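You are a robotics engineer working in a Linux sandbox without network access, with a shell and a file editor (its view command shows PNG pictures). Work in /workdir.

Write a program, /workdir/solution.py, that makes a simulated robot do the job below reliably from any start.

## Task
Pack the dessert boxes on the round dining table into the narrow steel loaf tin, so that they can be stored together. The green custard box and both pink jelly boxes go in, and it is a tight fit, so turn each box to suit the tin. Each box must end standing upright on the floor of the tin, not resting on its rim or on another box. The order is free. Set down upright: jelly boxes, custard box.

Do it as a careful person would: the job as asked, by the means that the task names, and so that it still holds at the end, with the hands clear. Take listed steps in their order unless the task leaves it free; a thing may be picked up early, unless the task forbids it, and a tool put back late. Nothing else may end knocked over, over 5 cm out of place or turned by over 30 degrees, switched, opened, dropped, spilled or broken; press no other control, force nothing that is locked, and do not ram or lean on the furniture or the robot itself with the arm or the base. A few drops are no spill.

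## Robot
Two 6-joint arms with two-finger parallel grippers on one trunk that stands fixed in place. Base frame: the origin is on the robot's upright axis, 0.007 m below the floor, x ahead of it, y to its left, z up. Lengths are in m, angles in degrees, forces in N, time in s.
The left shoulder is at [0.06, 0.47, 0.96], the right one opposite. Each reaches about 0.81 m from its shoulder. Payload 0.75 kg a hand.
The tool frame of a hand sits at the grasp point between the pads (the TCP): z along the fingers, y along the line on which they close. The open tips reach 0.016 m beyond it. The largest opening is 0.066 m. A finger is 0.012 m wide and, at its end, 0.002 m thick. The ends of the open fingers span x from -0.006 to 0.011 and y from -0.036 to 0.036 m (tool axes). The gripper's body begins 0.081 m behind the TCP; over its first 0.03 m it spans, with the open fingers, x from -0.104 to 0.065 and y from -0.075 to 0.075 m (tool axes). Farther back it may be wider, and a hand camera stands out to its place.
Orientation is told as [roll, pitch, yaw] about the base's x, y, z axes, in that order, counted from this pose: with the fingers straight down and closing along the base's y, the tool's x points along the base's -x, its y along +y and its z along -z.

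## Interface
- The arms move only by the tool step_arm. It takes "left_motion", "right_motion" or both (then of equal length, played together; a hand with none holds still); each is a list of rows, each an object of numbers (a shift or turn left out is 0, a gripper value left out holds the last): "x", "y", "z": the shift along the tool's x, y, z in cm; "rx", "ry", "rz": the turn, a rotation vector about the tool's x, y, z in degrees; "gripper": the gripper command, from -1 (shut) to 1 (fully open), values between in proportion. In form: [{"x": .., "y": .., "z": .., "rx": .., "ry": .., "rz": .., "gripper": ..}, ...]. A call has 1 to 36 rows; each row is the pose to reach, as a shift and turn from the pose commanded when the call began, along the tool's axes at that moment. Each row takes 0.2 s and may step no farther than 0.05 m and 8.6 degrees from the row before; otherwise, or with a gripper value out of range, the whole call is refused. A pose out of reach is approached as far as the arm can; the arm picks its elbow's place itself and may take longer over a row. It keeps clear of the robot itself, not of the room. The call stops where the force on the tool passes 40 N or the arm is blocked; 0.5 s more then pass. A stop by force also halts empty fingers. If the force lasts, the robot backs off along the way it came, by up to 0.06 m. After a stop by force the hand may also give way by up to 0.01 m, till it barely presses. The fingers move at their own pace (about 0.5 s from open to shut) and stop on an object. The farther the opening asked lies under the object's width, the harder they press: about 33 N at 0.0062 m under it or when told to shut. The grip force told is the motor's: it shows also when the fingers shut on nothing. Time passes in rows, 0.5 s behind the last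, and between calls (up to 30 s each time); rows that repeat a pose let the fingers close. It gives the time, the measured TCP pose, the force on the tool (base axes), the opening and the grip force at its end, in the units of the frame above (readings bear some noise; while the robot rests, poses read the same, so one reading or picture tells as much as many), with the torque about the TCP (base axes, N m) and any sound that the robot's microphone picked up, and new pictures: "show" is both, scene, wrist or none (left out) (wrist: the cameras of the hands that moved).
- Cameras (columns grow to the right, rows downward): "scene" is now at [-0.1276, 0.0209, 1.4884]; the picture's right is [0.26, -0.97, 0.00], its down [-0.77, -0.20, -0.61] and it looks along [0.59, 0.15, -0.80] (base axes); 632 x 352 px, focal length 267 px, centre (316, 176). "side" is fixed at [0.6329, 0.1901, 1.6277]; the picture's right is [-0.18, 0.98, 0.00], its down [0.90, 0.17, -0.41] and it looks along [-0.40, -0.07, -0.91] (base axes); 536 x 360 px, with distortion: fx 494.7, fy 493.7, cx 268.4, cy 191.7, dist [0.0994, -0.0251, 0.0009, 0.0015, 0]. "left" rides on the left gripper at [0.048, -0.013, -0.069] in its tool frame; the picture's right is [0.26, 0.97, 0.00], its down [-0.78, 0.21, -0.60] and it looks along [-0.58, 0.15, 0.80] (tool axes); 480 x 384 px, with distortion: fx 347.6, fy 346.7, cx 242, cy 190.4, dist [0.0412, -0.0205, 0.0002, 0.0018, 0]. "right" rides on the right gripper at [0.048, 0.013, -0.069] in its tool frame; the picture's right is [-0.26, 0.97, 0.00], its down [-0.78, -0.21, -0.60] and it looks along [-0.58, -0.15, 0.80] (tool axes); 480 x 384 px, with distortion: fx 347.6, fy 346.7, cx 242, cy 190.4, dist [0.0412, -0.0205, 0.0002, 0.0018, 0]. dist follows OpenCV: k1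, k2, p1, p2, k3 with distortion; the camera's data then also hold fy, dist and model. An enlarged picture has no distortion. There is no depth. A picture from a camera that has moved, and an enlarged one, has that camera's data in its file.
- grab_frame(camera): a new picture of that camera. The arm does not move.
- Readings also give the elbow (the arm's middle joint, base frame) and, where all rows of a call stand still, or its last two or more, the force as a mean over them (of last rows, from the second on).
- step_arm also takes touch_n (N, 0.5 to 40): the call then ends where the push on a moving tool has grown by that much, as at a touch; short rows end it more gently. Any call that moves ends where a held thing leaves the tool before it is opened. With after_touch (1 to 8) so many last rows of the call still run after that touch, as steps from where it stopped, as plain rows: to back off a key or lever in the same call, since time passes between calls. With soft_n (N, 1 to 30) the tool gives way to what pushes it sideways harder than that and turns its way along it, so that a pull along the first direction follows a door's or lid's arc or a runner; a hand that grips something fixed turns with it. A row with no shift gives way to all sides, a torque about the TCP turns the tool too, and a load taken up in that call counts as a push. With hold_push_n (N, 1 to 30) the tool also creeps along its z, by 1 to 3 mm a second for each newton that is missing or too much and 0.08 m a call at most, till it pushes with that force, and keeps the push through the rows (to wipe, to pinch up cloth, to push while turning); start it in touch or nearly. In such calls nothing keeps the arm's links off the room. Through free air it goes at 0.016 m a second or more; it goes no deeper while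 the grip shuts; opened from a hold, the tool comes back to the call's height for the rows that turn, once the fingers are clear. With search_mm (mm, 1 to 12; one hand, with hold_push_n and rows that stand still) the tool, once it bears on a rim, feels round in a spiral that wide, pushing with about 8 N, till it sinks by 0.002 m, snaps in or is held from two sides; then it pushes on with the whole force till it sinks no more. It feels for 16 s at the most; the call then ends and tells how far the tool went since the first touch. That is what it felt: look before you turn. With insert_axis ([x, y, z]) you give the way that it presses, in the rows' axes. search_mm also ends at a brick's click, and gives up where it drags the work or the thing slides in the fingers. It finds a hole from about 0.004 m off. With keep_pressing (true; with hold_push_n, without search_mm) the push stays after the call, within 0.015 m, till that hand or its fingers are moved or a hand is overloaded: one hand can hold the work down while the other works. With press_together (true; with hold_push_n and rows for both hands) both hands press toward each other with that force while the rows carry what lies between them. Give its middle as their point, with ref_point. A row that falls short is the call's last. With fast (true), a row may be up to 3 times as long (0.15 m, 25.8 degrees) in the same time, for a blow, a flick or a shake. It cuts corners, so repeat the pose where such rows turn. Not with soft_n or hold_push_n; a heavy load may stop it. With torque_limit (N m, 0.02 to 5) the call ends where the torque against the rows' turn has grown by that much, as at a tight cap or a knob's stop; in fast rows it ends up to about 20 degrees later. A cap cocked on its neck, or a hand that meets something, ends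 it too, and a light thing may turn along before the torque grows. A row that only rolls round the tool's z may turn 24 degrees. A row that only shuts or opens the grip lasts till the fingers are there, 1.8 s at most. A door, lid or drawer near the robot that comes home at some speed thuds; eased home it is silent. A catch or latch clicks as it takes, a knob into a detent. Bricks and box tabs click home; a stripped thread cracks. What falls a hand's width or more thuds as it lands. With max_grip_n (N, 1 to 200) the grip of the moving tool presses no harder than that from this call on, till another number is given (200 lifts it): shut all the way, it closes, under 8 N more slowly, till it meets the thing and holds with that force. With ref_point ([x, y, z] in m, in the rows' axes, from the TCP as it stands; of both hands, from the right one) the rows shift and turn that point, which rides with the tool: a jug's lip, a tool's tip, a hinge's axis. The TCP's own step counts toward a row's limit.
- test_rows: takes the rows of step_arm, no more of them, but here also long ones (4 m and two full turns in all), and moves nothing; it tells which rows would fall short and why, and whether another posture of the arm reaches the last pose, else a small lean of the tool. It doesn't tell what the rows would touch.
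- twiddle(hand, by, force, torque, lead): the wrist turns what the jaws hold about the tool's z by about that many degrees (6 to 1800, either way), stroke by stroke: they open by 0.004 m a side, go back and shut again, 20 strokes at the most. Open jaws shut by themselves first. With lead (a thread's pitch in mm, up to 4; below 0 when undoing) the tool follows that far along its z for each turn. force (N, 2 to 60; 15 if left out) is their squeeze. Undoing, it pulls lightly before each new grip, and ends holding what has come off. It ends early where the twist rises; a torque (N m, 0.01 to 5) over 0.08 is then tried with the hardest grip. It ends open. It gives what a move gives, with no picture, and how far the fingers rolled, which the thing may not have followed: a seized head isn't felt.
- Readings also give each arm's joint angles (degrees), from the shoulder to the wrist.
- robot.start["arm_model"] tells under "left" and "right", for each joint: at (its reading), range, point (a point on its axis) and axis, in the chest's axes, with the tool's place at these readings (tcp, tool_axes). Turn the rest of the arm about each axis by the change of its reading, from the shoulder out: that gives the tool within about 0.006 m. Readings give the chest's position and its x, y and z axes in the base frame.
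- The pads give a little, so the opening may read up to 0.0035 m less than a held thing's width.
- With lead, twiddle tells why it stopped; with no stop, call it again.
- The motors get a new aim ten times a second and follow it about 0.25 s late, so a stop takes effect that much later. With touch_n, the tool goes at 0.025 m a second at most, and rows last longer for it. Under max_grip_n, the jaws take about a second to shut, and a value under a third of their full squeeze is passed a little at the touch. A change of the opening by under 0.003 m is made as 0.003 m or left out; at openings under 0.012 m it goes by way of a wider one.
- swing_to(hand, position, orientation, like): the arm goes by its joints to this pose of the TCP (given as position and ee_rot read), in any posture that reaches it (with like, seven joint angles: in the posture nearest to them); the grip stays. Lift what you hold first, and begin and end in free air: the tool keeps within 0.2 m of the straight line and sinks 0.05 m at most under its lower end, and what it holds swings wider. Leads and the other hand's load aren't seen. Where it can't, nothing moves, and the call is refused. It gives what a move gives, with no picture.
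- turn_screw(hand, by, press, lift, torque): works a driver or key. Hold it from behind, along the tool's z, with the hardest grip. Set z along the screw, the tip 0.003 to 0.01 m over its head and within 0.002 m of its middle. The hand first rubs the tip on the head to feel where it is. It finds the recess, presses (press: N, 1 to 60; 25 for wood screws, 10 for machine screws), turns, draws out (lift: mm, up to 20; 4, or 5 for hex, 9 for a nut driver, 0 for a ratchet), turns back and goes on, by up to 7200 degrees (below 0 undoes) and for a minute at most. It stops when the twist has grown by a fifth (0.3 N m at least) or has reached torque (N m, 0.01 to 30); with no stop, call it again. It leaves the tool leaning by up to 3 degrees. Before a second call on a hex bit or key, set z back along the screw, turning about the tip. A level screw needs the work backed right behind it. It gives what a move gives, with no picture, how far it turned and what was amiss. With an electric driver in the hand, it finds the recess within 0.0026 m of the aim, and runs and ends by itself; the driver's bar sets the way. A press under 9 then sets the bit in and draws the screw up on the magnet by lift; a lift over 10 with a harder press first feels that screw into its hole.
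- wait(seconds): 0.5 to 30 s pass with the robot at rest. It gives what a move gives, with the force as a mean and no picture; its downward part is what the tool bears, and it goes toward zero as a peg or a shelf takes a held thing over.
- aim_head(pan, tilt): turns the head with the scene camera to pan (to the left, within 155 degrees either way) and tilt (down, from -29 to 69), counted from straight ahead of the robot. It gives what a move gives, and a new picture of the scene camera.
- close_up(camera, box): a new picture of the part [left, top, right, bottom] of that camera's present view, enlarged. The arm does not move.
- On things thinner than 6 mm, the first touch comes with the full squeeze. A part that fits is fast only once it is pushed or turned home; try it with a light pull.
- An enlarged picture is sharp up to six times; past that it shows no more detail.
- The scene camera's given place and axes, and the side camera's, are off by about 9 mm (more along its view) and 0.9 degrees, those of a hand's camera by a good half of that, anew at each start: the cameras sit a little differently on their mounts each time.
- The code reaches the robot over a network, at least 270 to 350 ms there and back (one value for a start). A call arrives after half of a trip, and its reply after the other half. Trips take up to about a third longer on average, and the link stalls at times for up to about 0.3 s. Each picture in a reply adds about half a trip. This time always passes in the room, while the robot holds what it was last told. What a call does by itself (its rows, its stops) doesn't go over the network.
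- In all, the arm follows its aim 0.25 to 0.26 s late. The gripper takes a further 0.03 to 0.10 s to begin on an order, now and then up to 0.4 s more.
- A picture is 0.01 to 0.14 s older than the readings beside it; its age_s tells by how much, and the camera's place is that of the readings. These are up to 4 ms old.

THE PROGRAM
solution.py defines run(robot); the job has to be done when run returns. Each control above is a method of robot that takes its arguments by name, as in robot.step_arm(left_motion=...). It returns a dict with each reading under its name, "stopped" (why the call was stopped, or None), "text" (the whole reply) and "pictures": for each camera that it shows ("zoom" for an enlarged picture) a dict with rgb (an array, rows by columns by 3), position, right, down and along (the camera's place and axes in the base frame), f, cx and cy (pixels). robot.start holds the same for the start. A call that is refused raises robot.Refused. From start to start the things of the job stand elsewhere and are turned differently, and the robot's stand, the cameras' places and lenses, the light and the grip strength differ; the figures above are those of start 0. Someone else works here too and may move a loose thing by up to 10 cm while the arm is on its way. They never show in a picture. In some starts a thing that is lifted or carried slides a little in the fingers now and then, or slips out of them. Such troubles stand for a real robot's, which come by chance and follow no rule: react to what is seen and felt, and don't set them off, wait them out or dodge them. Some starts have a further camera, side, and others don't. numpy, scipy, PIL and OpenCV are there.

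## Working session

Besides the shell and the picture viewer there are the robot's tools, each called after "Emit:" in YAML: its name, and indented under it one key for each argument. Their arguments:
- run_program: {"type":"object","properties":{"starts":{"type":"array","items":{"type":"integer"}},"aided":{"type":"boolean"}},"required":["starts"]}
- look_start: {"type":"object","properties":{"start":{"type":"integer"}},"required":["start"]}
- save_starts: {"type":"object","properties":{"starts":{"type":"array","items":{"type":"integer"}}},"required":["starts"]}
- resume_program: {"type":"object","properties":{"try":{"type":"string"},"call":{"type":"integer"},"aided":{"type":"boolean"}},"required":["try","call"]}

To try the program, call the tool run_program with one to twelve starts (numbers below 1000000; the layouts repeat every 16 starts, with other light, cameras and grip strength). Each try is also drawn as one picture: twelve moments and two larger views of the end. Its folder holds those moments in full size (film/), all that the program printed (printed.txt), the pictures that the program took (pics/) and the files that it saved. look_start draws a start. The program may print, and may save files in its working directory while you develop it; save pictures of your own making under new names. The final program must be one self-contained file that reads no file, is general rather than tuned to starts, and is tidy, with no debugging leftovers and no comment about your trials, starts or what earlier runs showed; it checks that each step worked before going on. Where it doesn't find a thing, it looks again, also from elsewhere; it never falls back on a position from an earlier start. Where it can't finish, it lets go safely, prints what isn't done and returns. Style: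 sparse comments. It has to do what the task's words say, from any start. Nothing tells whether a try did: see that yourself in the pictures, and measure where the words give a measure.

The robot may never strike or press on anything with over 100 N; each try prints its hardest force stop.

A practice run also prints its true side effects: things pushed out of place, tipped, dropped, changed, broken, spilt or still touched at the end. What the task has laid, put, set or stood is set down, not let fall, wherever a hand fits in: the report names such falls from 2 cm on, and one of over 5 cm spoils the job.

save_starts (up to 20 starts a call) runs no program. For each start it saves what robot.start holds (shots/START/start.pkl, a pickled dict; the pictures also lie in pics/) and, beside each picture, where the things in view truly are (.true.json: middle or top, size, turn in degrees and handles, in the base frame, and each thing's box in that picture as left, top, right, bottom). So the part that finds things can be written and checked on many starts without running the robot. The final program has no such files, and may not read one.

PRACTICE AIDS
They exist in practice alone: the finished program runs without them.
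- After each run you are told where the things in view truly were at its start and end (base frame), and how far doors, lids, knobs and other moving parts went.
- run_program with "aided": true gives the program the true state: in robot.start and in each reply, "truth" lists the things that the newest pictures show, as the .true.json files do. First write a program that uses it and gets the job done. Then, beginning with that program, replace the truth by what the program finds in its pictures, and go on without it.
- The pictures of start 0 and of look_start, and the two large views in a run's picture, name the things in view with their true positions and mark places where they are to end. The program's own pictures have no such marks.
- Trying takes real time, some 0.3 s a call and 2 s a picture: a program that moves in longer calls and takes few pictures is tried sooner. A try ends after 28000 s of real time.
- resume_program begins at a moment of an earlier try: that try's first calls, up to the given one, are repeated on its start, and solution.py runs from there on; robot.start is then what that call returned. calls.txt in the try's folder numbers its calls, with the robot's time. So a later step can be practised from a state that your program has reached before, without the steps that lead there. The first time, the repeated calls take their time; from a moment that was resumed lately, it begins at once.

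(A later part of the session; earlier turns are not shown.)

```bash
cd /workdir && sed -n 900,1340p solution.py
```

```text
    def transfers(self, source, picks, targets):
        """All ways from a source to one of the targets."""
        return [Way(cost + places[key] + np.dot(apart(source, frame), [3, 1 / 90]), *key, end, frame)
                for end, frame, places in targets for key, cost in picks.items() if key in places]

    def swivels(self, box):
        """Ways to turn a box on the spot, so that its end points more toward an arm."""
        for arm, most in itertools.product(self.arms, (25, 40, 55)):
            line = arm.shoulder - box.frame[:3, 3]
            angle = np.clip(wrap(np.degrees(np.arctan2(line[1], line[0])) - heading(box.frame), 180), -most, most)
            frames = [box.frame @ pose(turn(UP * part * angle)) for part in (0, 0.5, 1)]
            ways = []
            for flip, tilt, skew in itertools.product((0, 180), (-40, -50, -60, -70), (8, 12, 16, 20)):
                grip = Grip(flip, tilt, 0.018, np.copysign(skew, angle))
                hold = hold_for(box.size, grip)
                ease = min(arm.ease(arm.reading_for(shifted(frame @ hold, UP * rise)))
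                           for frame in frames for rise in (0, 0.06))
                points = np.vstack([apply(hold, hand_points(MAX_OPENING)), lattice(box.size, 0.015)])
                swept = np.vstack([apply(frame, points) for frame in frames])
                if abs(angle) > 15 and ease > 0.004 and clearance(swept, self.table.obstacles(box)) > 0.008:
                    cost = (skew / 10) ** 2 - tilt / 40 + arm.strain(ease - 0.01) + self.mistrust(box.frame @ hold)
                    ways.append(Way(cost, arm, grip, None, frames[-1]))
            if ways:
                yield min(ways, key=lambda way: way.cost)

    def resting_places(self, box, count=40):
        """Free places on the table, those best reached by both arms first."""
        table = self.table
        spots = sorted(np.mgrid[0.26:0.52:0.015, -0.3:0.3:0.015].reshape(2, -1).T,
                       key=lambda spot: max(np.linalg.norm(spot - arm.shoulder[:2]) for arm in self.arms))
        frames = (pose(turn(UP * (heading(box.frame) + yaw)), np.r_[spot, table.height + box.size[2] / 2])
                  for spot in spots if table.is_bare(spot, 0.065) for yaw in (0, 45, -45, 90, -90))
        free = (frame for frame in frames
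                if clearance(apply(frame, lattice(box.size, 0.015)), table.obstacles(box)) > 0.03)
        return list(itertools.islice(free, count))

    def plan(self, box):
        """The best way into the tin; where that is too awkward, to a pose on the table from which it is easier."""
        targets = [(end, frame, self.costs(box, frame, in_tin=True)) for end, frame in self.free_slots(box, 0.003)]
        picks = self.costs(box, box.frame)
        ways = self.transfers(box.frame, picks, targets)
        if targets and least_cost(ways) > 6:
            for frame in self.resting_places(box) if picks else ():
                costs = self.costs(box, frame)
                onward = least_cost(self.transfers(frame, costs, targets))
                ways += [way._replace(cost=way.cost + onward + 2)
                         for way in self.transfers(box.frame, picks, [(None, frame, costs)])]
            for way in self.swivels(box):
                onward = least_cost(self.transfers(way.target, self.costs(box, way.target), targets))
                ways.append(way._replace(cost=way.cost + 3 + (onward if picks else min(onward, 50))))
        return min((way for way in ways if way.cost < np.inf), key=lambda way: way.cost, default=None)


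# ---------------------------------------------------------------- handling

def overhead(arm, table, tool):
    """The pose, raised till the whole hand is above everything on the table."""
    lowest = apply(tool, hand_points(MAX_OPENING))[:, 2].min() + arm.bias[2]
    return arm.within_reach(shifted(tool, UP * max(table.height + 0.175 - lowest, 0)), 0.04)


def park(arm, table, outward=0.0):
    home = pose(FINGERS_DOWN, arm.shoulder + [0.22, arm.sign * outward, 0.1])
    if apart(home, arm.pose)[0] > 0.035:
        arm.move(overhead(arm, table, arm.pose), home, pace=0.04)
    if arm.width < MAX_OPENING - 0.001:
        arm.set_opening(MAX_OPENING)


def glance(arm):
    """A view across the table from a parked hand."""
    parked = arm.pose
    arm.move(pose(turn(UP * -75 * arm.sign) @ FINGERS_DOWN, parked[:3, 3]))
    view = arm.look()
    arm.move(parked)
    return view


class Transfer:
    """Takes one box to its slot in the tin (end as in Planner.slot) or to a spot on the table (end None)."""

    GRIP_FORCE = 15

    def __init__(self, planner, box, way):
        self.planner, self.table, self.box = planner, planner.table, box
        _, self.arm, self.grip, self.end, self.target = way
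        self.outline, self.hold = BoxOutline(box.kind), hold_for(box.size, way.grip)
        self.source = box.frame
        self.in_hand = self.balance = None
        self.lifted = False

    def run(self):
        try:
            self.grasp()
            self.bring()
        except Exception:
            self.planner.failed_holds.append(self.source @ self.hold)
            self.give_back()
            raise
        finally:
            self.withdraw()

    def bring(self):
        self.check_hold()
        self.carry()
        self.line_up()
        self.set_down()

    def reading_for(self, frame):
        """The arm's reading at which the held box is at frame."""
        return self.arm.reading_for(frame @ inverse(self.in_hand))

    def held_frame(self):
        return self.arm.seen_pose @ self.in_hand

    def fingers(self):
        return hand_blocks(self.arm.pose, self.arm.width + 0.003, fingers_only=True)

    def track(self, view, expected, spread, drops, swings=(0,)):
        """The box in a hand picture; it may have dropped (m) or swung (degrees) from where it is expected."""
        tool = self.arm.pose
        guesses = [tool @ pose(turn([0, swing, 0])) @ inverse(tool) @ expected for swing in swings]
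        guesses += [expected @ pose(position=[along, 0, 0]) for along in (-0.008, 0.008)]
        starts = [shifted(guess, UP * -drop) for guess in guesses for drop in drops]
        return best_fit(view, self.outline, expected, spread, starts, pivot=tool[:3, 3], search=0.006, reach=0.005,
                        blocks=self.fingers())

    def locate(self, view, expected):
        """Searches a hand picture widely for the standing box, and returns its pose in the arm's frame."""
        box = self.box
        top = apply(expected, UP * box.size[2] / 2)
        spread = [0.03, 0.03, 0.015, 3, 3, 4]
        starts = [shifted(expected, UP * rise) for rise in (-0.025, -0.012, 0, 0.012, 0.025)]
        starts += [wrap_patch(view, box.kind, patch, expected, spread) for patch in patches(view, box.kind, 5, 600)[:2]]
        fit = best_fit(view, self.outline, expected, spread, starts, pivot=top, search=0.03, reach=0.008,
                       blocks=self.fingers())
        distance, angle = apart(fit.frame, box.frame)
        if fit.merit < 0.65 or distance > 0.07 or angle > 14 or self.table.has_moved(box, self.arm.blocks()):
            raise Setback(f'the {box.kind} box is not seen where it was')
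        return fit.frame

    def sight(self):
        """Goes to look at the box from above."""
        arm, box = self.arm, self.box
        over_top = Grip(self.grip.flip, min(self.grip.tilt, 5), -0.02)
        seen = box.frame @ pose(turn(UP * self.grip.skew)) @ hold_for(box.size, over_top)
        seen = seen @ pose(position=[0.042, 0, -0.062])
        while clearance(apply(seen, hand_points(MAX_OPENING)), self.table.obstacles()) < 0.03:
            seen = shifted(seen, UP * 0.01)
        lookout = arm.within_reach(arm.reading_for(seen), 0.02)
        arm.move(overhead(arm, self.table, lookout), lookout, pace=0.035, opening=MAX_OPENING)
        view = arm.look()
        arm.calibrate(view)
        self.balance = view.balance
        return self.locate(view, shifted(box.frame, -arm.bias[:3]))

    def approach(self, frame, rise, within):
        """Brings the hand to a height over its hold, guided by its camera; returns the box's pose as last seen."""
        arm, box = self.arm, self.box
        for tolerance in 2 * within + np.array([0, 0, 0.001, 0.002]):
            arm.bias = difference(box.frame @ self.hold, frame @ self.hold)
            if min(arm.ease(shifted(frame @ self.hold, UP * height)) for height in (0, rise)) < 0.004:
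                raise Setback(f'the {box.kind} box is too far away for this hold')
            arm.settle(shifted(frame @ self.hold, UP * rise), within)
            view = arm.look(self.balance)
            fit = self.track(view, frame, [0.004, 0.004, 0.003, 1.5, 1.5, 1.5], (-0.004, 0, 0.004))
            frame = fit.frame if fit.support > 0.75 else self.locate(view, frame)
            if apart(shifted(frame @ self.hold, UP * rise), arm.pose)[0] < tolerance:
                return frame
        raise Setback(f'the fingers do not get round the {box.kind} box')

    def grasp(self):
        arm, box = self.arm, self.box
        clear = self.grip.depth + 0.03
        frame = self.approach(self.sight(), clear + 0.005, 0.004)
        room = clearance(apply(box.frame @ self.hold, hand_points(MAX_OPENING)), self.table.obstacles(box))
        if room < 0.01 and not self.grip.skew:
            arm.set_opening(box.size[1] + FINGER_PLAY)
        frame = self.approach(frame, clear, 0.002)
        frame = self.approach(frame, 0, 0.0015)
        self.in_hand = inverse(arm.pose) @ frame
        arm.bias = difference(box.frame @ inverse(self.in_hand), arm.pose)
        arm.set_opening(0, max_grip_n=self.GRIP_FORCE)

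    def holding(self):
        return self.in_hand is not None and -0.005 < self.arm.width - self.box.size[1] < 0.006

    def bite(self):
        """How far below the top of the box the fingertips are."""
        return self.box.size[2] / 2 - apply(inverse(self.in_hand), UP * FINGERTIP)[2]

    def check_hold(self):
        """Makes sure that the box is in the fingers, and sees how it sits there."""
        arm = self.arm
        view = arm.look(self.balance)
        expected = arm.pose @ self.in_hand
        fit = self.track(view, expected, [0.003, 0.003, 0.006, 2, 2, 2], (0, 0.005, 0.01))
        if fit.support < 0.9:
            drops = np.arange(-0.025, 0.05, 0.005)
            slid = self.track(view, expected, [0.008, 0.008, 0.03, 6, 6, 3], drops, (-12, 0, 12))
            fit = slid if slid.merit > fit.support + 0.07 else fit
        # A box that can't be made out is taken to hang as low as it can.
        found = fit.support > 0.65
        self.in_hand = inverse(arm.pose) @ (fit.frame if found else shifted(expected, UP * -self.bite()))
        self.box.frame = self.held_frame()
        if self.bite() < 0.01:
            arm.play([arm.command])
        if not (found and self.holding()):
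            raise Setback(f'the {self.box.kind} box is not seen in the fingers')

    def retarget(self):
        """Follows the tin where it has been moved."""
        if self.end is not None:
            options = self.planner.free_slots(self.box, 0.002)
        else:
            room = clearance(apply(self.target, lattice(self.box.size, 0.015)), self.table.obstacles(self.box))
            options = [(None, self.target)] if room > 0.015 else []
        options = [(end, frame) for end, frame in options if self.arm.ease(self.reading_for(self.above(frame))) > 0.005]
        if not options:
            raise Setback(f'the place for the {self.box.kind} box is taken or out of reach')
        self.end, self.target = min(options, key=lambda option: np.dot(apart(option[1], self.target), [1, 0.002]))

    def above(self, frame):
        """The pose from which the box is lowered to frame: just over whatever stands around it."""
        points = apply(frame, lattice(self.box.size, 0.015))
        tops = [apply(block[0], corners(block[1]))[:, 2].max() for block in self.table.obstacles(self.box)
                if clearance(points, [block]) < 0.025]
        return shifted(frame, UP * (max(tops, default=self.table.height + 0.01) + 0.018 - points[:, 2].min()))

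    def lift(self):
        """Raises the box till its way to the target is clear; returns the level for its middle on that way."""
        arm, table, start, goal = self.arm, self.table, self.held_frame(), self.above(self.target)
        points = np.vstack([apply(self.in_hand, lattice(self.box.size, 0.015)), hand_points(round(arm.width, 3))])
        level = max(start[2, 3], goal[2, 3])
        if np.linalg.norm(difference(goal, start)[:2]) > 0.025:
            level = max(level, table.height + 0.08 + self.box.size[2] / 2)
        while level < table.height + 0.24:
            way = arm.path(*(self.reading_for(at_level(frame, level)) for frame in (start, goal)), 0.015, 8)
            swept = np.vstack([apply(nudged(tool, arm.bias), points) for tool in way])
            if clearance(swept, table.obstacles(self.box)) > 0.017:
                break
            level += 0.005
        if level > start[2, 3] + 0.004:
            arm.settle(arm.within_reach(self.reading_for(at_level(start, level))), 0.005)
            self.check_hold()
        return level

    def cross(self, level):
        arm, goal = self.arm, self.above(self.target)
        ends = [self.reading_for(at_level(frame, level)) for frame in (self.held_frame(), goal)]
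        arm.move(*(arm.within_reach(tool) for tool in ends), pace=0.025)
        arm.settle(self.reading_for(goal), 0.003)

    def carry(self):
        self.table.survey(self.arm.blocks(), self.box)
        self.retarget()
        bite, self.lifted = self.bite(), True
        level = self.lift()
        if self.bite() < bite / 2:
            raise Setback(f'the {self.box.kind} box has slid down in the fingers')
        self.cross(level)

    def line_up(self):
        """Steers the box over its place, watching both with the head camera."""
        arm, table, box = self.arm, self.table, self.box
        bias_at_grasp = arm.bias.copy()
        for tolerance in np.linspace(1, 2.5, 6) * (3 if self.end is None else 1):
            self.check_hold()
            view = table.zoom((table.tin[:3, 3] + box.frame[:3, 3]) / 2, 0.135)
            rim = table.fit_tin(view, table.tin, arm.blocks() + [other.block(0.003) for other in table.boxes], 0.006)
            if self.end is not None and (rim.support < 0.8 or apart(rim.frame, table.tin)[0] > 0.003):
                before = self.target
                table.survey(arm.blocks(), box)
                self.retarget()
                if np.dot(apart(before, self.target), [1, 0.001]) > 0.012:
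                    self.cross(self.lift())
                    continue
            expected = nudged(arm.pose, bias_at_grasp) @ self.in_hand
            starts = [shifted(box.frame, [x, y, 0]) for x, y in itertools.product((0, -0.012, 0.012), repeat=2)]
            fit = best_fit(view, self.outline, expected, [0.008, 0.008, 0.0012, 1.5, 1.3, 0.8], starts, search=0.01,
                           reach=0.004, pivot=arm.seen_pose[:3, 3], blocks=arm.blocks() + table.obstacles(box))
            if fit.support > 0.65:
                arm.bias = difference(fit.frame @ inverse(self.in_hand), arm.pose)
            elif fit.seen > 2:
                break
            miss = difference(self.above(self.target), self.held_frame())
            if np.linalg.norm(miss[:2]) < 0.002 * tolerance and np.linalg.norm(miss[3:]) < 1.5 * tolerance:
                return
            arm.settle(self.reading_for(self.above(self.target)))
        raise Setback(f'the {box.kind} box could not be lined up with its place')

    def height(self):
        return self.held_frame()[2, 3] - self.target[2, 3]

    def set_down(self):
        """Lowers the box till it stands, and only then opens the fingers."""
        for stop in (0.04, 0.012):
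            steps = max(int(np.ceil((self.height() - stop) / 0.012)), 0)
            for rise in np.linspace(self.height(), stop, steps + 1)[1:]:
                self.lower_to(rise)
            self.check_hold()
        self.touch_down()
        if self.height() > 0.007:
            self.check_hold()
            if self.height() > 0.009:
                raise Setback(f'the {self.box.kind} box does not get down to the floor')
        self.release()

    def lower_to(self, rise):
        """Gives up where the hand lags by more than its friction explains."""
        lag = 0.0
        while lag < 0.022:
            self.arm.move(self.reading_for(shifted(self.target, UP * rise)), pace=0.008)
            if self.height() < rise + 0.006:
                return
            lag += self.height() - rise
        raise Setback(f'the {self.box.kind} box meets something on its way down')

    def touch_down(self):
        """Creeps down till the hand no longer follows, then takes the pressure off."""
        arm = self.arm
        commands, heights, window = [arm.command], [self.height()], 4
        while len(heights) < window or heights[-window] - heights[-1] > 0.0025:
            if heights[-1] < -0.045:
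                raise Setback(f'the {self.box.kind} box finds no ground')
            arm.play([shifted(arm.command, UP * -0.0025)] * 2)
            commands.append(arm.command)
            heights.append(self.height())
            window = 4 if heights[-1] < 0.007 else 8
        arm.play([shifted(commands[-window], UP * 0.003)])

    def release(self):
        self.in_hand = None
        self.arm.set_opening(self.box.size[1] + FINGER_PLAY)
        self.box.frame = self.target

    def give_back(self):
        """Stands a box that is still in the fingers on the table again; failing that, on what is below it."""
        arm, box, table = self.arm, self.box, self.table
        for attempt in range(6 if self.lifted else 0):
            try:
                arm.play([arm.command])
                if not self.holding():
                    return
                box.frame, self.target = self.held_frame(), self.source
                if attempt >= 2:
                    self.touch_down()
                    break
                if clearance(apply(self.source, lattice(box.size, 0.015)), table.obstacles(box)) < 0.008:
                    self.target = max(self.planner.resting_places(box), default=self.source,
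                                      key=lambda spot: arm.ease(self.reading_for(spot)))
                self.cross(self.lift())
                self.set_down()
                return
            except Setback as setback:
                print(f'Putting the box back: {setback}')
        if self.in_hand is not None:
            self.release()

    def withdraw(self):
        arm = self.arm
        if arm.seen_pose[2, 3] < self.table.height + self.box.size[2] + 0.03:
            top = arm.within_reach(shifted(arm.pose, UP * 0.06))
            try:
                arm.move(nudged(arm.pose, 0.25 * difference(top, arm.pose)), pace=0.008)
                arm.move(top, pace=0.015)
            except Setback:
                arm.move(top, pace=0.004)
        park(arm, self.table)


class Swivel(Transfer):
    """Turns a box on the spot without lifting it."""

    def bring(self):
        arm = self.arm
        if arm.width < self.box.size[1] - 0.005:
            raise Setback(f'the fingers have missed the {self.box.kind} box')
        change = difference(self.target, self.source)
        arm.move(*(self.reading_for(nudged(self.source, part * change)) for part in np.linspace(0.1, 1, 10)))
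        self.release()

    def release(self):
        self.in_hand = None
        self.arm.set_opening(MAX_OPENING)


# ---------------------------------------------------------------- the job

def next_transfer(planner):
    """Jelly boxes go first; a box in the tin is moved again only where it is in the way of the rest."""
    table = planner.table
    waiting = [box for box in table.boxes if table.stands(box) and not table.in_tin(box)]
    groups = [[box for box in waiting if box.kind == kind] for kind in ('jelly', 'custard')]
    packed = sorted(filter(table.in_tin, table.boxes), key=planner.misplacement, reverse=True)
    groups += [[box] for box in packed if waiting and planner.misplacement(box) > 0.006]
    for boxes in groups:
        plans = [(way, box) for box in boxes for way in [planner.plan(box)] if way]
        if plans:
            way, box = min(plans, key=lambda plan: plan[0].cost)
            return (Swivel if way.grip.skew else Transfer)(planner, box, way)
    return None


def run(robot):
    table = Table(robot)
    arms = [Arm(robot, side) for side in ('left', 'right')]
    planner = Planner(table, arms)
    total = sum(Table.COUNTS.values())
    viewpoints = [(0, 52, 0.0), (12, 46, 0.1), (-12, 58, 0.1), (0, 52, 0.05)]
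    fruitless, aimed = 0, None
    for remaining in reversed(range(20)):
        pan, tilt, outward = viewpoints[fruitless]
        fruitless += 1
        try:
            for arm in arms:
                park(arm, table, outward)
            if aimed != (pan, tilt):
                table.aim(pan, tilt)
                aimed = pan, tilt
            table.survey(glances=[glance(arm) for arm in arms if fruitless > 2])
            if sum(map(table.in_tin, table.boxes)) == total:
                print('All three boxes stand in the tin.')
                return
            if remaining and (len(table.boxes) == total or fruitless == len(viewpoints)):
                transfer = next_transfer(planner)
                if transfer:
                    fruitless = 0
                    transfer.run()
        except Setback as setback:
            print(f'Looking again: {setback}')
        for arm, other in zip(arms, arms[::-1]):
            if not arm.bias[3:].any():
                arm.bias[:3] = other.bias[:3]
        if fruitless == len(viewpoints):
            break
    for kind, count in Table.COUNTS.items():
        packed = sum(table.in_tin(box) for box in table.boxes if box.kind == kind)
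        if packed < count:
            print(f'Not done: {count - packed} {kind} box(es) not standing in the tin.')
```

Emit:
run_program:
  starts: [1000,1001,1002,1003,1004,1005,1006,1007,1008,610,635,642]

```text
start 1000: the program ran to its end; ended at 342 s after 234 calls; force stops 0; side effects: none; picture: runs/020_start1000/film.png
truly, at the start (base frame, m): jelly powder box middle [0.473, 0.319, 0.802], turned 4.0 degrees; loaf tin top [0.439, 0.096, 0.761], turned 4.0 degrees; jelly powder box middle [0.505, -0.119, 0.802], turned 4.0 degrees; custard powder box middle [0.564, 0.166, 0.822], turned -86.0 degrees; loaf tin middle [0.439, 0.096, 0.792], turned 4.0 degrees; kitchen timer dial middle [0.753, -0.081, 0.805], turned to 0.0 degrees (shut 0.0, open 355.0)
truly, at the end (base frame, m): jelly powder box middle [0.431, 0.169, 0.806], turned 4.0 degrees; loaf tin top [0.439, 0.096, 0.761], turned 4.0 degrees; jelly powder box middle [0.444, 0.025, 0.806], turned 4.0 degrees; custard powder box middle [0.435, 0.096, 0.826], turned -86.0 degrees
truly, parts that move: kitchen timer dial turns from 0 (shut) to 355 (open) degrees: 0 at the start, 0 to 0 on the way, 0 at the end
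All three boxes stand in the tin.

start 1001: the program ran to its end; ended at 286 s after 214 calls; force stops 0; side effects: none; picture: runs/020_start1001/film.png
truly, at the start (base frame, m): jelly powder box middle [0.447, 0.289, 0.801], turned -2.0 degrees; loaf tin top [0.388, 0.072, 0.76], turned -2.0 degrees; jelly powder box middle [0.429, -0.15, 0.801], turned -2.0 degrees; custard powder box middle [0.52, 0.126, 0.821], turned -92.0 degrees; loaf tin middle [0.388, 0.072, 0.791], turned -2.0 degrees
truly, at the end (base frame, m): jelly powder box middle [0.391, 0.142, 0.805], turned -4.0 degrees; loaf tin top [0.388, 0.071, 0.76], turned -2.0 degrees; jelly powder box middle [0.383, -0.003, 0.805], turned -2.0 degrees; custard powder box middle [0.391, 0.066, 0.825], turned -92.0 degrees
truly, parts that move: kitchen timer dial turns from 0 (shut) to 355 (open) degrees: 0 at the start, 0 to 0 on the way, 0 at the end
Looking again: stopped in row 7 (left hand): the held thing left the tool; the commanded pose is now the measured one
All three boxes stand in the tin.

start 1002: the program ran to its end; ended at 422 s after 314 calls; force stops 0; side effects: none; picture: runs/020_start1002/film.png
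truly, at the start (base frame, m): jelly powder box middle [0.381, 0.262, 0.785], turned 0.0 degrees; loaf tin top [0.331, 0.042, 0.744], turned 0.0 degrees; jelly powder box middle [0.381, -0.178, 0.785], turned 0.0 degrees; custard powder box middle [0.461, 0.102, 0.805], turned -90.0 degrees; loaf tin middle [0.331, 0.042, 0.775], turned 0.0 degrees; kitchen timer dial middle [0.631, -0.158, 0.788], turned to 0.0 degrees (shut 0.0, open 355.0); kitchen timer middle [0.631, -0.158, 0.758], turned -90.0 degrees; round dining table middle [0.631, 0.042, 0.363], turned -90.0 degrees
truly, at the end (base frame, m): jelly powder box middle [0.332, 0.115, 0.789], turned -1.0 degrees; loaf tin top [0.331, 0.042, 0.744], turned 0.0 degrees; jelly powder box middle [0.332, -0.032, 0.789], turned -1.0 degrees; custard powder box middle [0.332, 0.042, 0.809], turned -89.0 degrees
truly, parts that move: kitchen timer dial turns from 0 (shut) to 355 (open) degrees: 0 at the start, 0 to 0 on the way, 0 at the end
Looking again: stopped in row 7 (left hand): the held thing left the tool; the commanded pose is now the measured one
Looking again: the jelly box has slid down in the fingers
Looking again: stopped in row 8 (right hand): the held thing left the tool; the commanded pose is now the measured one
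Looking again: stopped in row 6 (left hand): the held thing left the tool; the commanded pose is now the measured one
All three boxes stand in the tin.

start 1003: the program ran to its end; ended at 256 s after 187 calls; force stops 0; side effects: none; picture: runs/020_start1003/film.png
truly, at the start (base frame, m): jelly powder box middle [0.414, 0.326, 0.79], turned 4.0 degrees; loaf tin top [0.379, 0.103, 0.749], turned 4.0 degrees; jelly powder box middle [0.444, -0.113, 0.79], turned 4.0 degrees; custard powder box middle [0.505, 0.172, 0.81], turned -86.0 degrees; loaf tin middle [0.379, 0.103, 0.78], turned 4.0 degrees; kitchen timer dial middle [0.692, -0.077, 0.793], turned to 0.0 degrees (shut 0.0, open 355.0); round dining table middle [0.679, 0.123, 0.368], turned -86.0 degrees; kitchen timer middle [0.692, -0.077, 0.762], turned -86.0 degrees
truly, at the end (base frame, m): jelly powder box middle [0.369, 0.177, 0.794], turned 3.0 degrees; loaf tin top [0.379, 0.103, 0.749], turned 4.0 degrees; jelly powder box middle [0.381, 0.034, 0.794], turned 4.0 degrees; custard powder box middle [0.376, 0.108, 0.814], turned -85.0 degrees
truly, parts that move: kitchen timer dial turns from 0 (shut) to 355 (open) degrees: 0 at the start, 0 to 0 on the way, 0 at the end
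All three boxes stand in the tin.

start 1004: the program ran to its end; ended at 224 s after 176 calls; force stops 0; side effects: none; picture: runs/020_start1004/film.png
truly, at the start (base frame, m): jelly powder box middle [0.365, 0.293, 0.799], turned 5.0 degrees; loaf tin top [0.336, 0.07, 0.758], turned 5.0 degrees; jelly powder box middle [0.407, -0.145, 0.799], turned 5.0 degrees; custard powder box middle [0.46, 0.142, 0.819], turned -85.0 degrees; loaf tin middle [0.336, 0.07, 0.789], turned 5.0 degrees; kitchen timer dial middle [0.654, -0.101, 0.801], turned to 0.0 degrees (shut 0.0, open 355.0); kitchen timer middle [0.654, -0.101, 0.771], turned -85.0 degrees; round dining table middle [0.635, 0.098, 0.376], turned -85.0 degrees
truly, at the end (base frame, m): jelly powder box middle [0.327, 0.141, 0.803], turned 5.0 degrees; loaf tin top [0.337, 0.069, 0.758], turned 5.0 degrees; jelly powder box middle [0.344, -0.003, 0.803], turned 5.0 degrees; custard powder box middle [0.335, 0.068, 0.823], turned -84.0 degrees
truly, parts that move: kitchen timer dial turns from 0 (shut) to 355 (open) degrees: 0 at the start, 0 to 0 on the way, 0 at the end
All three boxes stand in the tin.

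start 1005: the program ran to its end; ended at 392 s after 274 calls; force stops 0; side effects: none; picture: runs/020_start1005/film.png
truly, at the start (base frame, m): jelly powder box middle [0.423, 0.349, 0.791], turned 5.0 degrees; loaf tin top [0.39, 0.126, 0.75], turned 5.0 degrees; jelly powder box middle [0.457, -0.09, 0.791], turned 5.0 degrees; custard powder box middle [0.515, 0.196, 0.811], turned -85.0 degrees; loaf tin middle [0.39, 0.126, 0.781], turned 5.0 degrees; kitchen timer dial middle [0.705, -0.05, 0.794], turned to 0.0 degrees (shut 0.0, open 355.0); kitchen timer middle [0.705, -0.05, 0.764], turned -85.0 degrees; round dining table middle [0.689, 0.149, 0.369], turned -85.0 degrees
truly, at the end (base frame, m): jelly powder box middle [0.384, 0.197, 0.795], turned 4.0 degrees; loaf tin top [0.39, 0.126, 0.75], turned 5.0 degrees; jelly powder box middle [0.394, 0.051, 0.795], turned 4.0 degrees; custard powder box middle [0.388, 0.125, 0.815], turned -85.0 degrees
truly, parts that move: kitchen timer dial turns from 0 (shut) to 355 (open) degrees: 0 at the start, 0 to 0 on the way, 0 at the end
Looking again: the jelly box has slid down in the fingers
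All three boxes stand in the tin.

start 1006: the program ran to its end; ended at 243 s after 189 calls; force stops 0; side effects: none; picture: runs/020_start1006/film.png
truly, at the start (base frame, m): jelly powder box middle [0.416, 0.247, 0.788], turned -3.0 degrees; loaf tin top [0.355, 0.03, 0.747], turned -3.0 degrees; jelly powder box middle [0.393, -0.192, 0.788], turned -3.0 degrees; custard powder box middle [0.488, 0.083, 0.808], turned -93.0 degrees; loaf tin middle [0.355, 0.03, 0.778], turned -3.0 degrees; kitchen timer dial middle [0.644, -0.185, 0.79], turned to 0.0 degrees (shut 0.0, open 355.0); kitchen timer middle [0.644, -0.185, 0.76], turned -93.0 degrees
truly, at the end (base frame, m): jelly powder box middle [0.356, 0.105, 0.792], turned -3.0 degrees; loaf tin top [0.355, 0.03, 0.747], turned -3.0 degrees; jelly powder box middle [0.351, -0.042, 0.792], turned -3.0 degrees; custard powder box middle [0.353, 0.031, 0.812], turned -94.0 degrees
truly, parts that move: kitchen timer dial turns from 0 (shut) to 355 (open) degrees: 0 at the start, 0 to 0 on the way, 0 at the end
All three boxes stand in the tin.

start 1007: the program ran to its end; ended at 258 s after 176 calls; force stops 0; side effects: none; picture: runs/020_start1007/film.png
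truly, at the start (base frame, m): jelly powder box middle [0.46, 0.183, 0.804], turned 7.0 degrees; loaf tin top [0.436, -0.042, 0.763], turned 7.0 degrees; jelly powder box middle [0.511, -0.254, 0.804], turned 7.0 degrees; custard powder box middle [0.558, 0.033, 0.824], turned -83.0 degrees; loaf tin middle [0.436, -0.042, 0.794], turned 7.0 degrees
truly, at the end (base frame, m): jelly powder box middle [0.424, 0.031, 0.808], turned 6.0 degrees; loaf tin top [0.436, -0.042, 0.763], turned 7.0 degrees; jelly powder box middle [0.446, -0.111, 0.808], turned 6.0 degrees; custard powder box middle [0.434, -0.041, 0.828], turned -83.0 degrees
truly, parts that move: kitchen timer dial turns from 0 (shut) to 355 (open) degrees: 0 at the start, 0 to 0 on the way, 0 at the end
All three boxes stand in the tin.

start 1008: the program ran to its end; ended at 357 s after 255 calls; force stops 0; side effects: none; picture: runs/020_start1008/film.png
truly, at the start (base frame, m): jelly powder box middle [0.413, 0.368, 0.786], turned 7.0 degrees; loaf tin top [0.389, 0.144, 0.745], turned 7.0 degrees; jelly powder box middle [0.465, -0.069, 0.786], turned 7.0 degrees; custard powder box middle [0.511, 0.219, 0.806], turned -83.0 degrees; loaf tin middle [0.389, 0.144, 0.776], turned 7.0 degrees; kitchen timer dial middle [0.711, -0.02, 0.789], turned to 0.0 degrees (shut 0.0, open 355.0)
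truly, at the end (base frame, m): jelly powder box middle [0.379, 0.214, 0.79], turned 6.0 degrees; loaf tin top [0.389, 0.143, 0.745], turned 7.0 degrees; jelly powder box middle [0.398, 0.068, 0.79], turned 7.0 degrees; custard powder box middle [0.387, 0.14, 0.81], turned -84.0 degrees
truly, parts that move: kitchen timer dial turns from 0 (shut) to 355 (open) degrees: 0 at the start, 0 to 0 on the way, 0 at the end
Looking again: stopped in row 7 (right hand): the held thing left the tool; the commanded pose is now the measured one
All three boxes stand in the tin.

start 610: the program ran to its end; ended at 240 s after 182 calls; force stops 0; side effects: none; picture: runs/020_start610/film.png
truly, at the start (base frame, m): jelly powder box middle [0.48, 0.242, 0.804], turned -3.0 degrees; loaf tin top [0.417, 0.025, 0.763], turned -3.0 degrees; jelly powder box middle [0.454, -0.197, 0.804], turned -3.0 degrees; custard powder box middle [0.55, 0.078, 0.824], turned -93.0 degrees; loaf tin middle [0.417, 0.025, 0.794], turned -3.0 degrees
truly, at the end (base frame, m): jelly powder box middle [0.42, 0.099, 0.808], turned -4.0 degrees; loaf tin top [0.417, 0.026, 0.763], turned -3.0 degrees; jelly powder box middle [0.413, -0.047, 0.808], turned -3.0 degrees; custard powder box middle [0.416, 0.023, 0.828], turned -93.0 degrees
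truly, parts that move: kitchen timer dial turns from 0 (shut) to 355 (open) degrees: 0 at the start, 0 to 0 on the way, 0 at the end
All three boxes stand in the tin.

start 635: the program ran to its end; ended at 289 s after 208 calls; force stops 0; side effects: none; picture: runs/020_start635/film.png
truly, at the start (base frame, m): jelly powder box middle [0.478, 0.13, 0.805], turned 4.0 degrees; loaf tin top [0.442, -0.093, 0.764], turned 4.0 degrees; jelly powder box middle [0.507, -0.309, 0.805], turned 4.0 degrees; custard powder box middle [0.568, -0.025, 0.825], turned -86.0 degrees; loaf tin middle [0.442, -0.093, 0.795], turned 4.0 degrees
truly, at the end (base frame, m): jelly powder box middle [0.44, -0.023, 0.809], turned 4.0 degrees; loaf tin top [0.442, -0.093, 0.764], turned 4.0 degrees; jelly powder box middle [0.446, -0.167, 0.809], turned 3.0 degrees; custard powder box middle [0.441, -0.094, 0.829], turned -87.0 degrees
truly, parts that move: kitchen timer dial turns from 0 (shut) to 355 (open) degrees: 0 at the start, 0 to 0 on the way, 0 at the end
All three boxes stand in the tin.

start 642: the program ran to its end; ended at 244 s after 189 calls; force stops 0; side effects: none; picture: runs/020_start642/film.png
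truly, at the start (base frame, m): jelly powder box middle [0.48, 0.242, 0.804], turned -3.0 degrees; loaf tin top [0.417, 0.025, 0.763], turned -3.0 degrees; jelly powder box middle [0.454, -0.197, 0.804], turned -3.0 degrees; custard powder box middle [0.55, 0.078, 0.824], turned -93.0 degrees; loaf tin middle [0.417, 0.025, 0.794], turned -3.0 degrees
truly, at the end (base frame, m): jelly powder box middle [0.418, 0.099, 0.808], turned -4.0 degrees; loaf tin top [0.417, 0.026, 0.763], turned -3.0 degrees; jelly powder box middle [0.412, -0.046, 0.808], turned -4.0 degrees; custard powder box middle [0.414, 0.026, 0.828], turned -94.0 degrees
truly, parts that move: kitchen timer dial turns from 0 (shut) to 355 (open) degrees: 0 at the start, 0 to 0 on the way, 0 at the end
All three boxes stand in the tin.
```

View /workdir/runs/020_start1002/film.png

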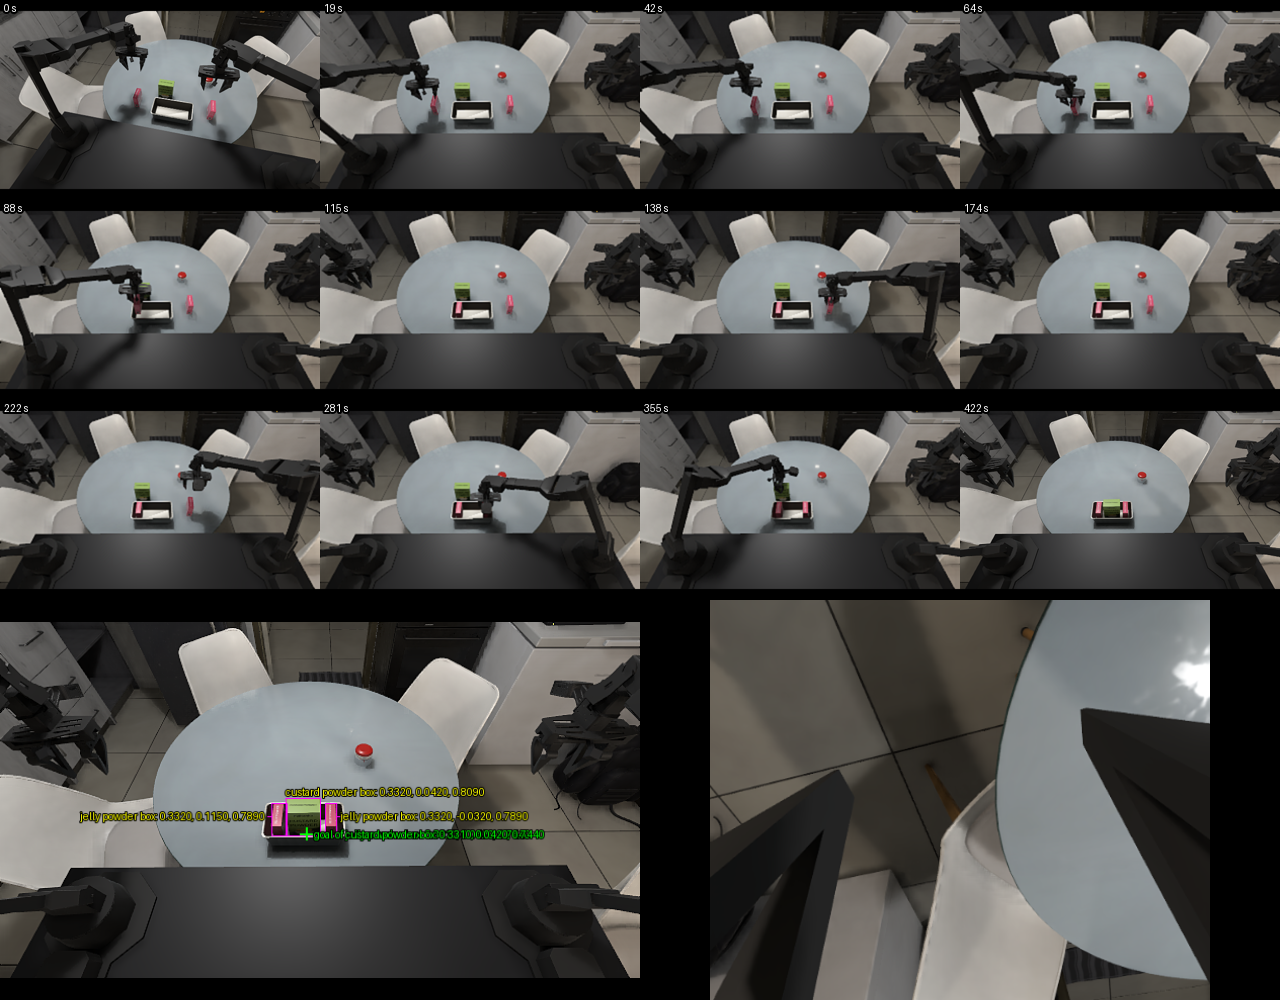

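Emit:
run_program:
  starts: [1009,1010,1011,1012,1013,1014,1015,20406,31777,45058,77134,90909]

```text
start 1009: the program ran to its end; ended at 234 s after 180 calls; force stops 0; side effects: none; picture: runs/021_start1009/film.png
truly, at the start (base frame, m): jelly powder box middle [0.378, 0.277, 0.788], turned 3.0 degrees; loaf tin top [0.34, 0.055, 0.747], turned 3.0 degrees; jelly powder box middle [0.401, -0.162, 0.788], turned 3.0 degrees; custard powder box middle [0.466, 0.122, 0.808], turned -87.0 degrees; loaf tin middle [0.34, 0.055, 0.778], turned 3.0 degrees; kitchen timer dial middle [0.65, -0.129, 0.791], turned to 0.0 degrees (shut 0.0, open 355.0); round dining table middle [0.639, 0.071, 0.366], turned -87.0 degrees; kitchen timer middle [0.65, -0.129, 0.76], turned -87.0 degrees
truly, at the end (base frame, m): jelly powder box middle [0.335, 0.129, 0.792], turned 2.0 degrees; loaf tin top [0.34, 0.055, 0.747], turned 3.0 degrees; jelly powder box middle [0.342, -0.019, 0.792], turned 3.0 degrees; custard powder box middle [0.339, 0.056, 0.812], turned -85.0 degrees
truly, parts that move: kitchen timer dial turns from 0 (shut) to 355 (open) degrees: 0 at the start, 0 to 0 on the way, 0 at the end
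All three boxes stand in the tin.

start 1010: the program ran to its end; ended at 227 s after 173 calls; force stops 0; side effects: none; picture: runs/021_start1010/film.png
truly, at the start (base frame, m): jelly powder box middle [0.43, 0.245, 0.796], turned -3.0 degrees; loaf tin top [0.367, 0.028, 0.755], turned -3.0 degrees; jelly powder box middle [0.404, -0.194, 0.796], turned -3.0 degrees; custard powder box middle [0.5, 0.081, 0.816], turned -93.0 degrees; loaf tin middle [0.367, 0.028, 0.786], turned -3.0 degrees; round dining table middle [0.666, 0.011, 0.374], turned -93.0 degrees
truly, at the end (base frame, m): jelly powder box middle [0.371, 0.099, 0.8], turned -4.0 degrees; loaf tin top [0.367, 0.028, 0.755], turned -3.0 degrees; jelly powder box middle [0.361, -0.044, 0.8], turned -4.0 degrees; custard powder box middle [0.365, 0.025, 0.82], turned -94.0 degrees
truly, parts that move: kitchen timer dial turns from 0 (shut) to 355 (open) degrees: 0 at the start, 0 to 0 on the way, 0 at the end
All three boxes stand in the tin.

start 1011: the program ran to its end; ended at 528 s after 372 calls; force stops 10, the hardest at 40 N; side effects: none; picture: runs/021_start1011/film.png
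truly, at the start (base frame, m): jelly powder box middle [0.475, 0.153, 0.804], turned 0.0 degrees; loaf tin top [0.424, -0.067, 0.763], turned 0.0 degrees; jelly powder box middle [0.474, -0.287, 0.804], turned 0.0 degrees; custard powder box middle [0.555, -0.008, 0.824], turned -90.0 degrees; loaf tin middle [0.424, -0.067, 0.794], turned 0.0 degrees
truly, at the end (base frame, m): jelly powder box middle [0.422, 0.007, 0.808], turned 0.0 degrees; loaf tin top [0.425, -0.067, 0.763], turned 0.0 degrees; jelly powder box middle [0.425, -0.137, 0.808], turned -1.0 degrees; custard powder box middle [0.553, -0.008, 0.824], turned -92.0 degrees; loaf tin middle [0.425, -0.067, 0.794], turned 0.0 degrees; round dining table middle [0.724, -0.068, 0.382], turned -90.0 degrees; kitchen timer dial middle [0.724, -0.268, 0.807], turned to 0.0 degrees (shut 0.0, open 355.0); kitchen timer middle [0.724, -0.268, 0.776], turned -90.0 degrees
truly, parts that move: kitchen timer dial turns from 0 (shut) to 355 (open) degrees: 0 at the start, 0 to 0 on the way, 0 at the end
Looking again: stopped in row 7 (left hand): the force on the tool passed its limit at 40 N (the readings are from after the stop); the commanded pose is now the measured one
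Looking again: stopped in row 3 (right hand): the force on the tool passed its limit at 40 N (the readings are from after the stop); the commanded pose is now the measured one
Looking again: stopped in row 4 (right hand): the force on the tool passed its limit at 40 N (the readings are from after the stop); the commanded pose is now the measured one
Looking again: stopped in row 5 (right hand): the held thing left the tool; the commanded pose is now the measured one
Looking again: stopped in row 4 (right hand): the force on the tool passed its limit at 40 N (the readings are from after the stop); the commanded pose is now the measured one
Looking again: stopped in row 5 (right hand): the force on the tool passed its limit at 40 N (the readings are from after the stop); the commanded pose is now the measured one
Looking again: stopped in row 5 (right hand): the force on the tool passed its limit at 40 N (the readings are from after the stop); the commanded pose is now the measured one
Looking again: stopped in row 6 (right hand): the force on the tool passed its limit at 40 N (the readings are from after the stop); the commanded pose is now the measured one
Looking again: stopped in row 4 (right hand): the force on the tool passed its limit at 40 N (the readings are from after the stop); the commanded pose is now the measured one
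Looking again: stopped in row 5 (right hand): the force on the tool passed its limit at 40 N (the readings are from after the stop); the commanded pose is now the measured one
Not done: 1 custard box(es) not standing in the tin.

start 1012: the program ran to its end; ended at 260 s after 184 calls; force stops 0; side effects: none; picture: runs/021_start1012/film.png
truly, at the start (base frame, m): jelly powder box middle [0.351, 0.318, 0.796], turned 5.0 degrees; loaf tin top [0.32, 0.095, 0.755], turned 5.0 degrees; jelly powder box middle [0.388, -0.12, 0.796], turned 5.0 degrees; custard powder box middle [0.444, 0.165, 0.816], turned -85.0 degrees; loaf tin middle [0.32, 0.095, 0.786], turned 5.0 degrees; kitchen timer dial middle [0.635, -0.08, 0.799], turned to 0.0 degrees (shut 0.0, open 355.0); kitchen timer middle [0.635, -0.08, 0.768], turned -85.0 degrees; round dining table middle [0.619, 0.12, 0.374], turned -85.0 degrees
truly, at the end (base frame, m): jelly powder box middle [0.313, 0.166, 0.8], turned 4.0 degrees; loaf tin top [0.32, 0.094, 0.755], turned 5.0 degrees; jelly powder box middle [0.327, 0.023, 0.8], turned 5.0 degrees; custard powder box middle [0.32, 0.092, 0.82], turned -85.0 degrees
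truly, parts that move: kitchen timer dial turns from 0 (shut) to 355 (open) degrees: 0 at the start, 0 to 0 on the way, 0 at the end
All three boxes stand in the tin.

start 1013: the program ran to its end; ended at 367 s after 284 calls; force stops 0; side effects: none; picture: runs/021_start1013/film.png
truly, at the start (base frame, m): jelly powder box middle [0.468, 0.339, 0.785], turned 4.0 degrees; loaf tin top [0.432, 0.117, 0.744], turned 4.0 degrees; jelly powder box middle [0.496, -0.1, 0.785], turned 4.0 degrees; custard powder box middle [0.558, 0.185, 0.805], turned -86.0 degrees; loaf tin middle [0.432, 0.117, 0.775], turned 4.0 degrees
truly, at the end (base frame, m): jelly powder box middle [0.427, 0.189, 0.789], turned 3.0 degrees; loaf tin top [0.432, 0.117, 0.744], turned 4.0 degrees; jelly powder box middle [0.438, 0.041, 0.789], turned 4.0 degrees; custard powder box middle [0.433, 0.113, 0.809], turned -85.0 degrees
truly, parts that move: kitchen timer dial turns from 0 (shut) to 355 (open) degrees: 0 at the start, 0 to 0 on the way, 0 at the end
Looking again: the jelly box has slid down in the fingers
All three boxes stand in the tin.

start 1014: the program ran to its end; ended at 250 s after 184 calls; force stops 0; side effects: none; picture: runs/021_start1014/film.png
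truly, at the start (base frame, m): jelly powder box middle [0.408, 0.224, 0.787], turned 4.0 degrees; loaf tin top [0.374, 0.001, 0.746], turned 4.0 degrees; jelly powder box middle [0.439, -0.215, 0.787], turned 4.0 degrees; custard powder box middle [0.499, 0.07, 0.807], turned -86.0 degrees; loaf tin middle [0.374, 0.001, 0.777], turned 4.0 degrees; kitchen timer dial middle [0.687, -0.177, 0.789], turned to 0.0 degrees (shut 0.0, open 355.0); kitchen timer middle [0.687, -0.177, 0.759], turned -86.0 degrees; round dining table middle [0.673, 0.022, 0.364], turned -86.0 degrees
truly, at the end (base frame, m): jelly powder box middle [0.366, 0.073, 0.791], turned 4.0 degrees; loaf tin top [0.374, 0.001, 0.746], turned 4.0 degrees; jelly powder box middle [0.376, -0.069, 0.791], turned 4.0 degrees; custard powder box middle [0.375, 0.001, 0.811], turned -85.0 degrees
truly, parts that move: kitchen timer dial turns from 0 (shut) to 355 (open) degrees: 0 at the start, 0 to 0 on the way, 0 at the end
All three boxes stand in the tin.

start 1015: the program ran to its end; ended at 251 s after 173 calls; force stops 0; side effects: none; picture: runs/021_start1015/film.png
truly, at the start (base frame, m): jelly powder box middle [0.375, 0.33, 0.79], turned 2.0 degrees; loaf tin top [0.333, 0.108, 0.749], turned 2.0 degrees; jelly powder box middle [0.391, -0.11, 0.79], turned 2.0 degrees; custard powder box middle [0.461, 0.173, 0.81], turned -88.0 degrees; loaf tin middle [0.333, 0.108, 0.78], turned 2.0 degrees; kitchen timer dial middle [0.64, -0.081, 0.793], turned to 0.0 degrees (shut 0.0, open 355.0)
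truly, at the end (base frame, m): jelly powder box middle [0.329, 0.18, 0.794], turned 2.0 degrees; loaf tin top [0.333, 0.108, 0.749], turned 2.0 degrees; jelly powder box middle [0.336, 0.037, 0.794], turned -178.0 degrees; custard powder box middle [0.33, 0.109, 0.814], turned -87.0 degrees
truly, parts that move: kitchen timer dial turns from 0 (shut) to 355 (open) degrees: 0 at the start, 0 to 0 on the way, 0 at the end
All three boxes stand in the tin.

start 20406: the program ran to its end; ended at 229 s after 170 calls; force stops 0; side effects: none; picture: runs/021_start20406/film.png
truly, at the start (base frame, m): jelly powder box middle [0.408, 0.224, 0.796], turned 4.0 degrees; loaf tin top [0.374, 0.001, 0.755], turned 4.0 degrees; jelly powder box middle [0.439, -0.215, 0.796], turned 4.0 degrees; custard powder box middle [0.499, 0.07, 0.816], turned -86.0 degrees; loaf tin middle [0.374, 0.001, 0.786], turned 4.0 degrees; kitchen timer dial middle [0.687, -0.178, 0.799], turned to 0.0 degrees (shut 0.0, open 355.0); kitchen timer middle [0.687, -0.178, 0.768], turned -86.0 degrees
truly, at the end (base frame, m): jelly powder box middle [0.367, 0.073, 0.8], turned 3.0 degrees; loaf tin top [0.374, 0.0, 0.755], turned 4.0 degrees; jelly powder box middle [0.375, -0.071, 0.8], turned 4.0 degrees; custard powder box middle [0.375, -0.001, 0.82], turned -85.0 degrees
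truly, parts that move: kitchen timer dial turns from 0 (shut) to 355 (open) degrees: 0 at the start, 0 to 0 on the way, 0 at the end
All three boxes stand in the tin.

start 31777: the program ran to its end; ended at 238 s after 183 calls; force stops 0; side effects: none; picture: runs/021_start31777/film.png
truly, at the start (base frame, m): jelly powder box middle [0.378, 0.277, 0.787], turned 3.0 degrees; loaf tin top [0.34, 0.055, 0.746], turned 3.0 degrees; jelly powder box middle [0.401, -0.162, 0.787], turned 3.0 degrees; custard powder box middle [0.466, 0.122, 0.807], turned -87.0 degrees; loaf tin middle [0.34, 0.055, 0.777], turned 3.0 degrees; kitchen timer dial middle [0.65, -0.129, 0.79], turned to 0.0 degrees (shut 0.0, open 355.0); kitchen timer middle [0.65, -0.129, 0.76], turned -87.0 degrees
truly, at the end (base frame, m): jelly powder box middle [0.336, 0.127, 0.791], turned 2.0 degrees; loaf tin top [0.34, 0.054, 0.746], turned 3.0 degrees; jelly powder box middle [0.345, -0.019, 0.791], turned 3.0 degrees; custard powder box middle [0.34, 0.055, 0.811], turned -86.0 degrees
truly, parts that move: kitchen timer dial turns from 0 (shut) to 355 (open) degrees: 0 at the start, 0 to 0 on the way, 0 at the end
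All three boxes stand in the tin.

start 45058: the program ran to its end; ended at 241 s after 177 calls; force stops 0; side effects: none; picture: runs/021_start45058/film.png
truly, at the start (base frame, m): jelly powder box middle [0.43, 0.245, 0.8], turned -3.0 degrees; loaf tin top [0.367, 0.028, 0.759], turned -3.0 degrees; jelly powder box middle [0.404, -0.194, 0.8], turned -3.0 degrees; custard powder box middle [0.5, 0.081, 0.82], turned -93.0 degrees; loaf tin middle [0.367, 0.028, 0.79], turned -3.0 degrees
truly, at the end (base frame, m): jelly powder box middle [0.37, 0.101, 0.804], turned -3.0 degrees; loaf tin top [0.367, 0.028, 0.759], turned -3.0 degrees; jelly powder box middle [0.36, -0.045, 0.804], turned -3.0 degrees; custard powder box middle [0.365, 0.026, 0.824], turned -93.0 degrees
truly, parts that move: kitchen timer dial turns from 0 (shut) to 355 (open) degrees: 0 at the start, 0 to 0 on the way, 0 at the end
All three boxes stand in the tin.

start 77134: the program ran to its end; ended at 227 s after 178 calls; force stops 0; side effects: none; picture: runs/021_start77134/film.png
truly, at the start (base frame, m): jelly powder box middle [0.416, 0.247, 0.788], turned -3.0 degrees; loaf tin top [0.355, 0.03, 0.747], turned -3.0 degrees; jelly powder box middle [0.393, -0.192, 0.788], turned -3.0 degrees; custard powder box middle [0.488, 0.083, 0.808], turned -93.0 degrees; loaf tin middle [0.355, 0.03, 0.778], turned -3.0 degrees; kitchen timer dial middle [0.644, -0.185, 0.791], turned to 0.0 degrees (shut 0.0, open 355.0); kitchen timer middle [0.644, -0.185, 0.76], turned -93.0 degrees; round dining table middle [0.654, 0.015, 0.366], turned -93.0 degrees
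truly, at the end (base frame, m): jelly powder box middle [0.357, 0.102, 0.792], turned -3.0 degrees; loaf tin top [0.355, 0.03, 0.747], turned -3.0 degrees; jelly powder box middle [0.35, -0.043, 0.792], turned -3.0 degrees; custard powder box middle [0.352, 0.029, 0.812], turned -94.0 degrees
truly, parts that move: kitchen timer dial turns from 0 (shut) to 355 (open) degrees: 0 at the start, 0 to 0 on the way, 0 at the end
All three boxes stand in the tin.

start 90909: the program ran to its end; ended at 396 s after 280 calls; force stops 1, the hardest at 40 N; side effects: none; picture: runs/021_start90909/film.png
truly, at the start (base frame, m): jelly powder box middle [0.423, 0.349, 0.788], turned 5.0 degrees; loaf tin top [0.39, 0.126, 0.747], turned 5.0 degrees; jelly powder box middle [0.457, -0.09, 0.788], turned 5.0 degrees; custard powder box middle [0.515, 0.196, 0.808], turned -85.0 degrees; loaf tin middle [0.39, 0.126, 0.778], turned 5.0 degrees; kitchen timer dial middle [0.705, -0.05, 0.791], turned to 0.0 degrees (shut 0.0, open 355.0); kitchen timer middle [0.705, -0.05, 0.761], turned -85.0 degrees
truly, at the end (base frame, m): jelly powder box middle [0.383, 0.197, 0.792], turned 5.0 degrees; loaf tin top [0.391, 0.125, 0.747], turned 4.0 degrees; jelly powder box middle [0.396, 0.051, 0.792], turned 4.0 degrees; custard powder box middle [0.39, 0.122, 0.812], turned -86.0 degrees
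truly, parts that move: kitchen timer dial turns from 0 (shut) to 355 (open) degrees: 0 at the start, 0 to 0 on the way, 0 at the end
Looking again: stopped in row 4 (left hand): the force on the tool passed its limit at 40 N (the readings are from after the stop); the commanded pose is now the measured one
All three boxes stand in the tin.
```

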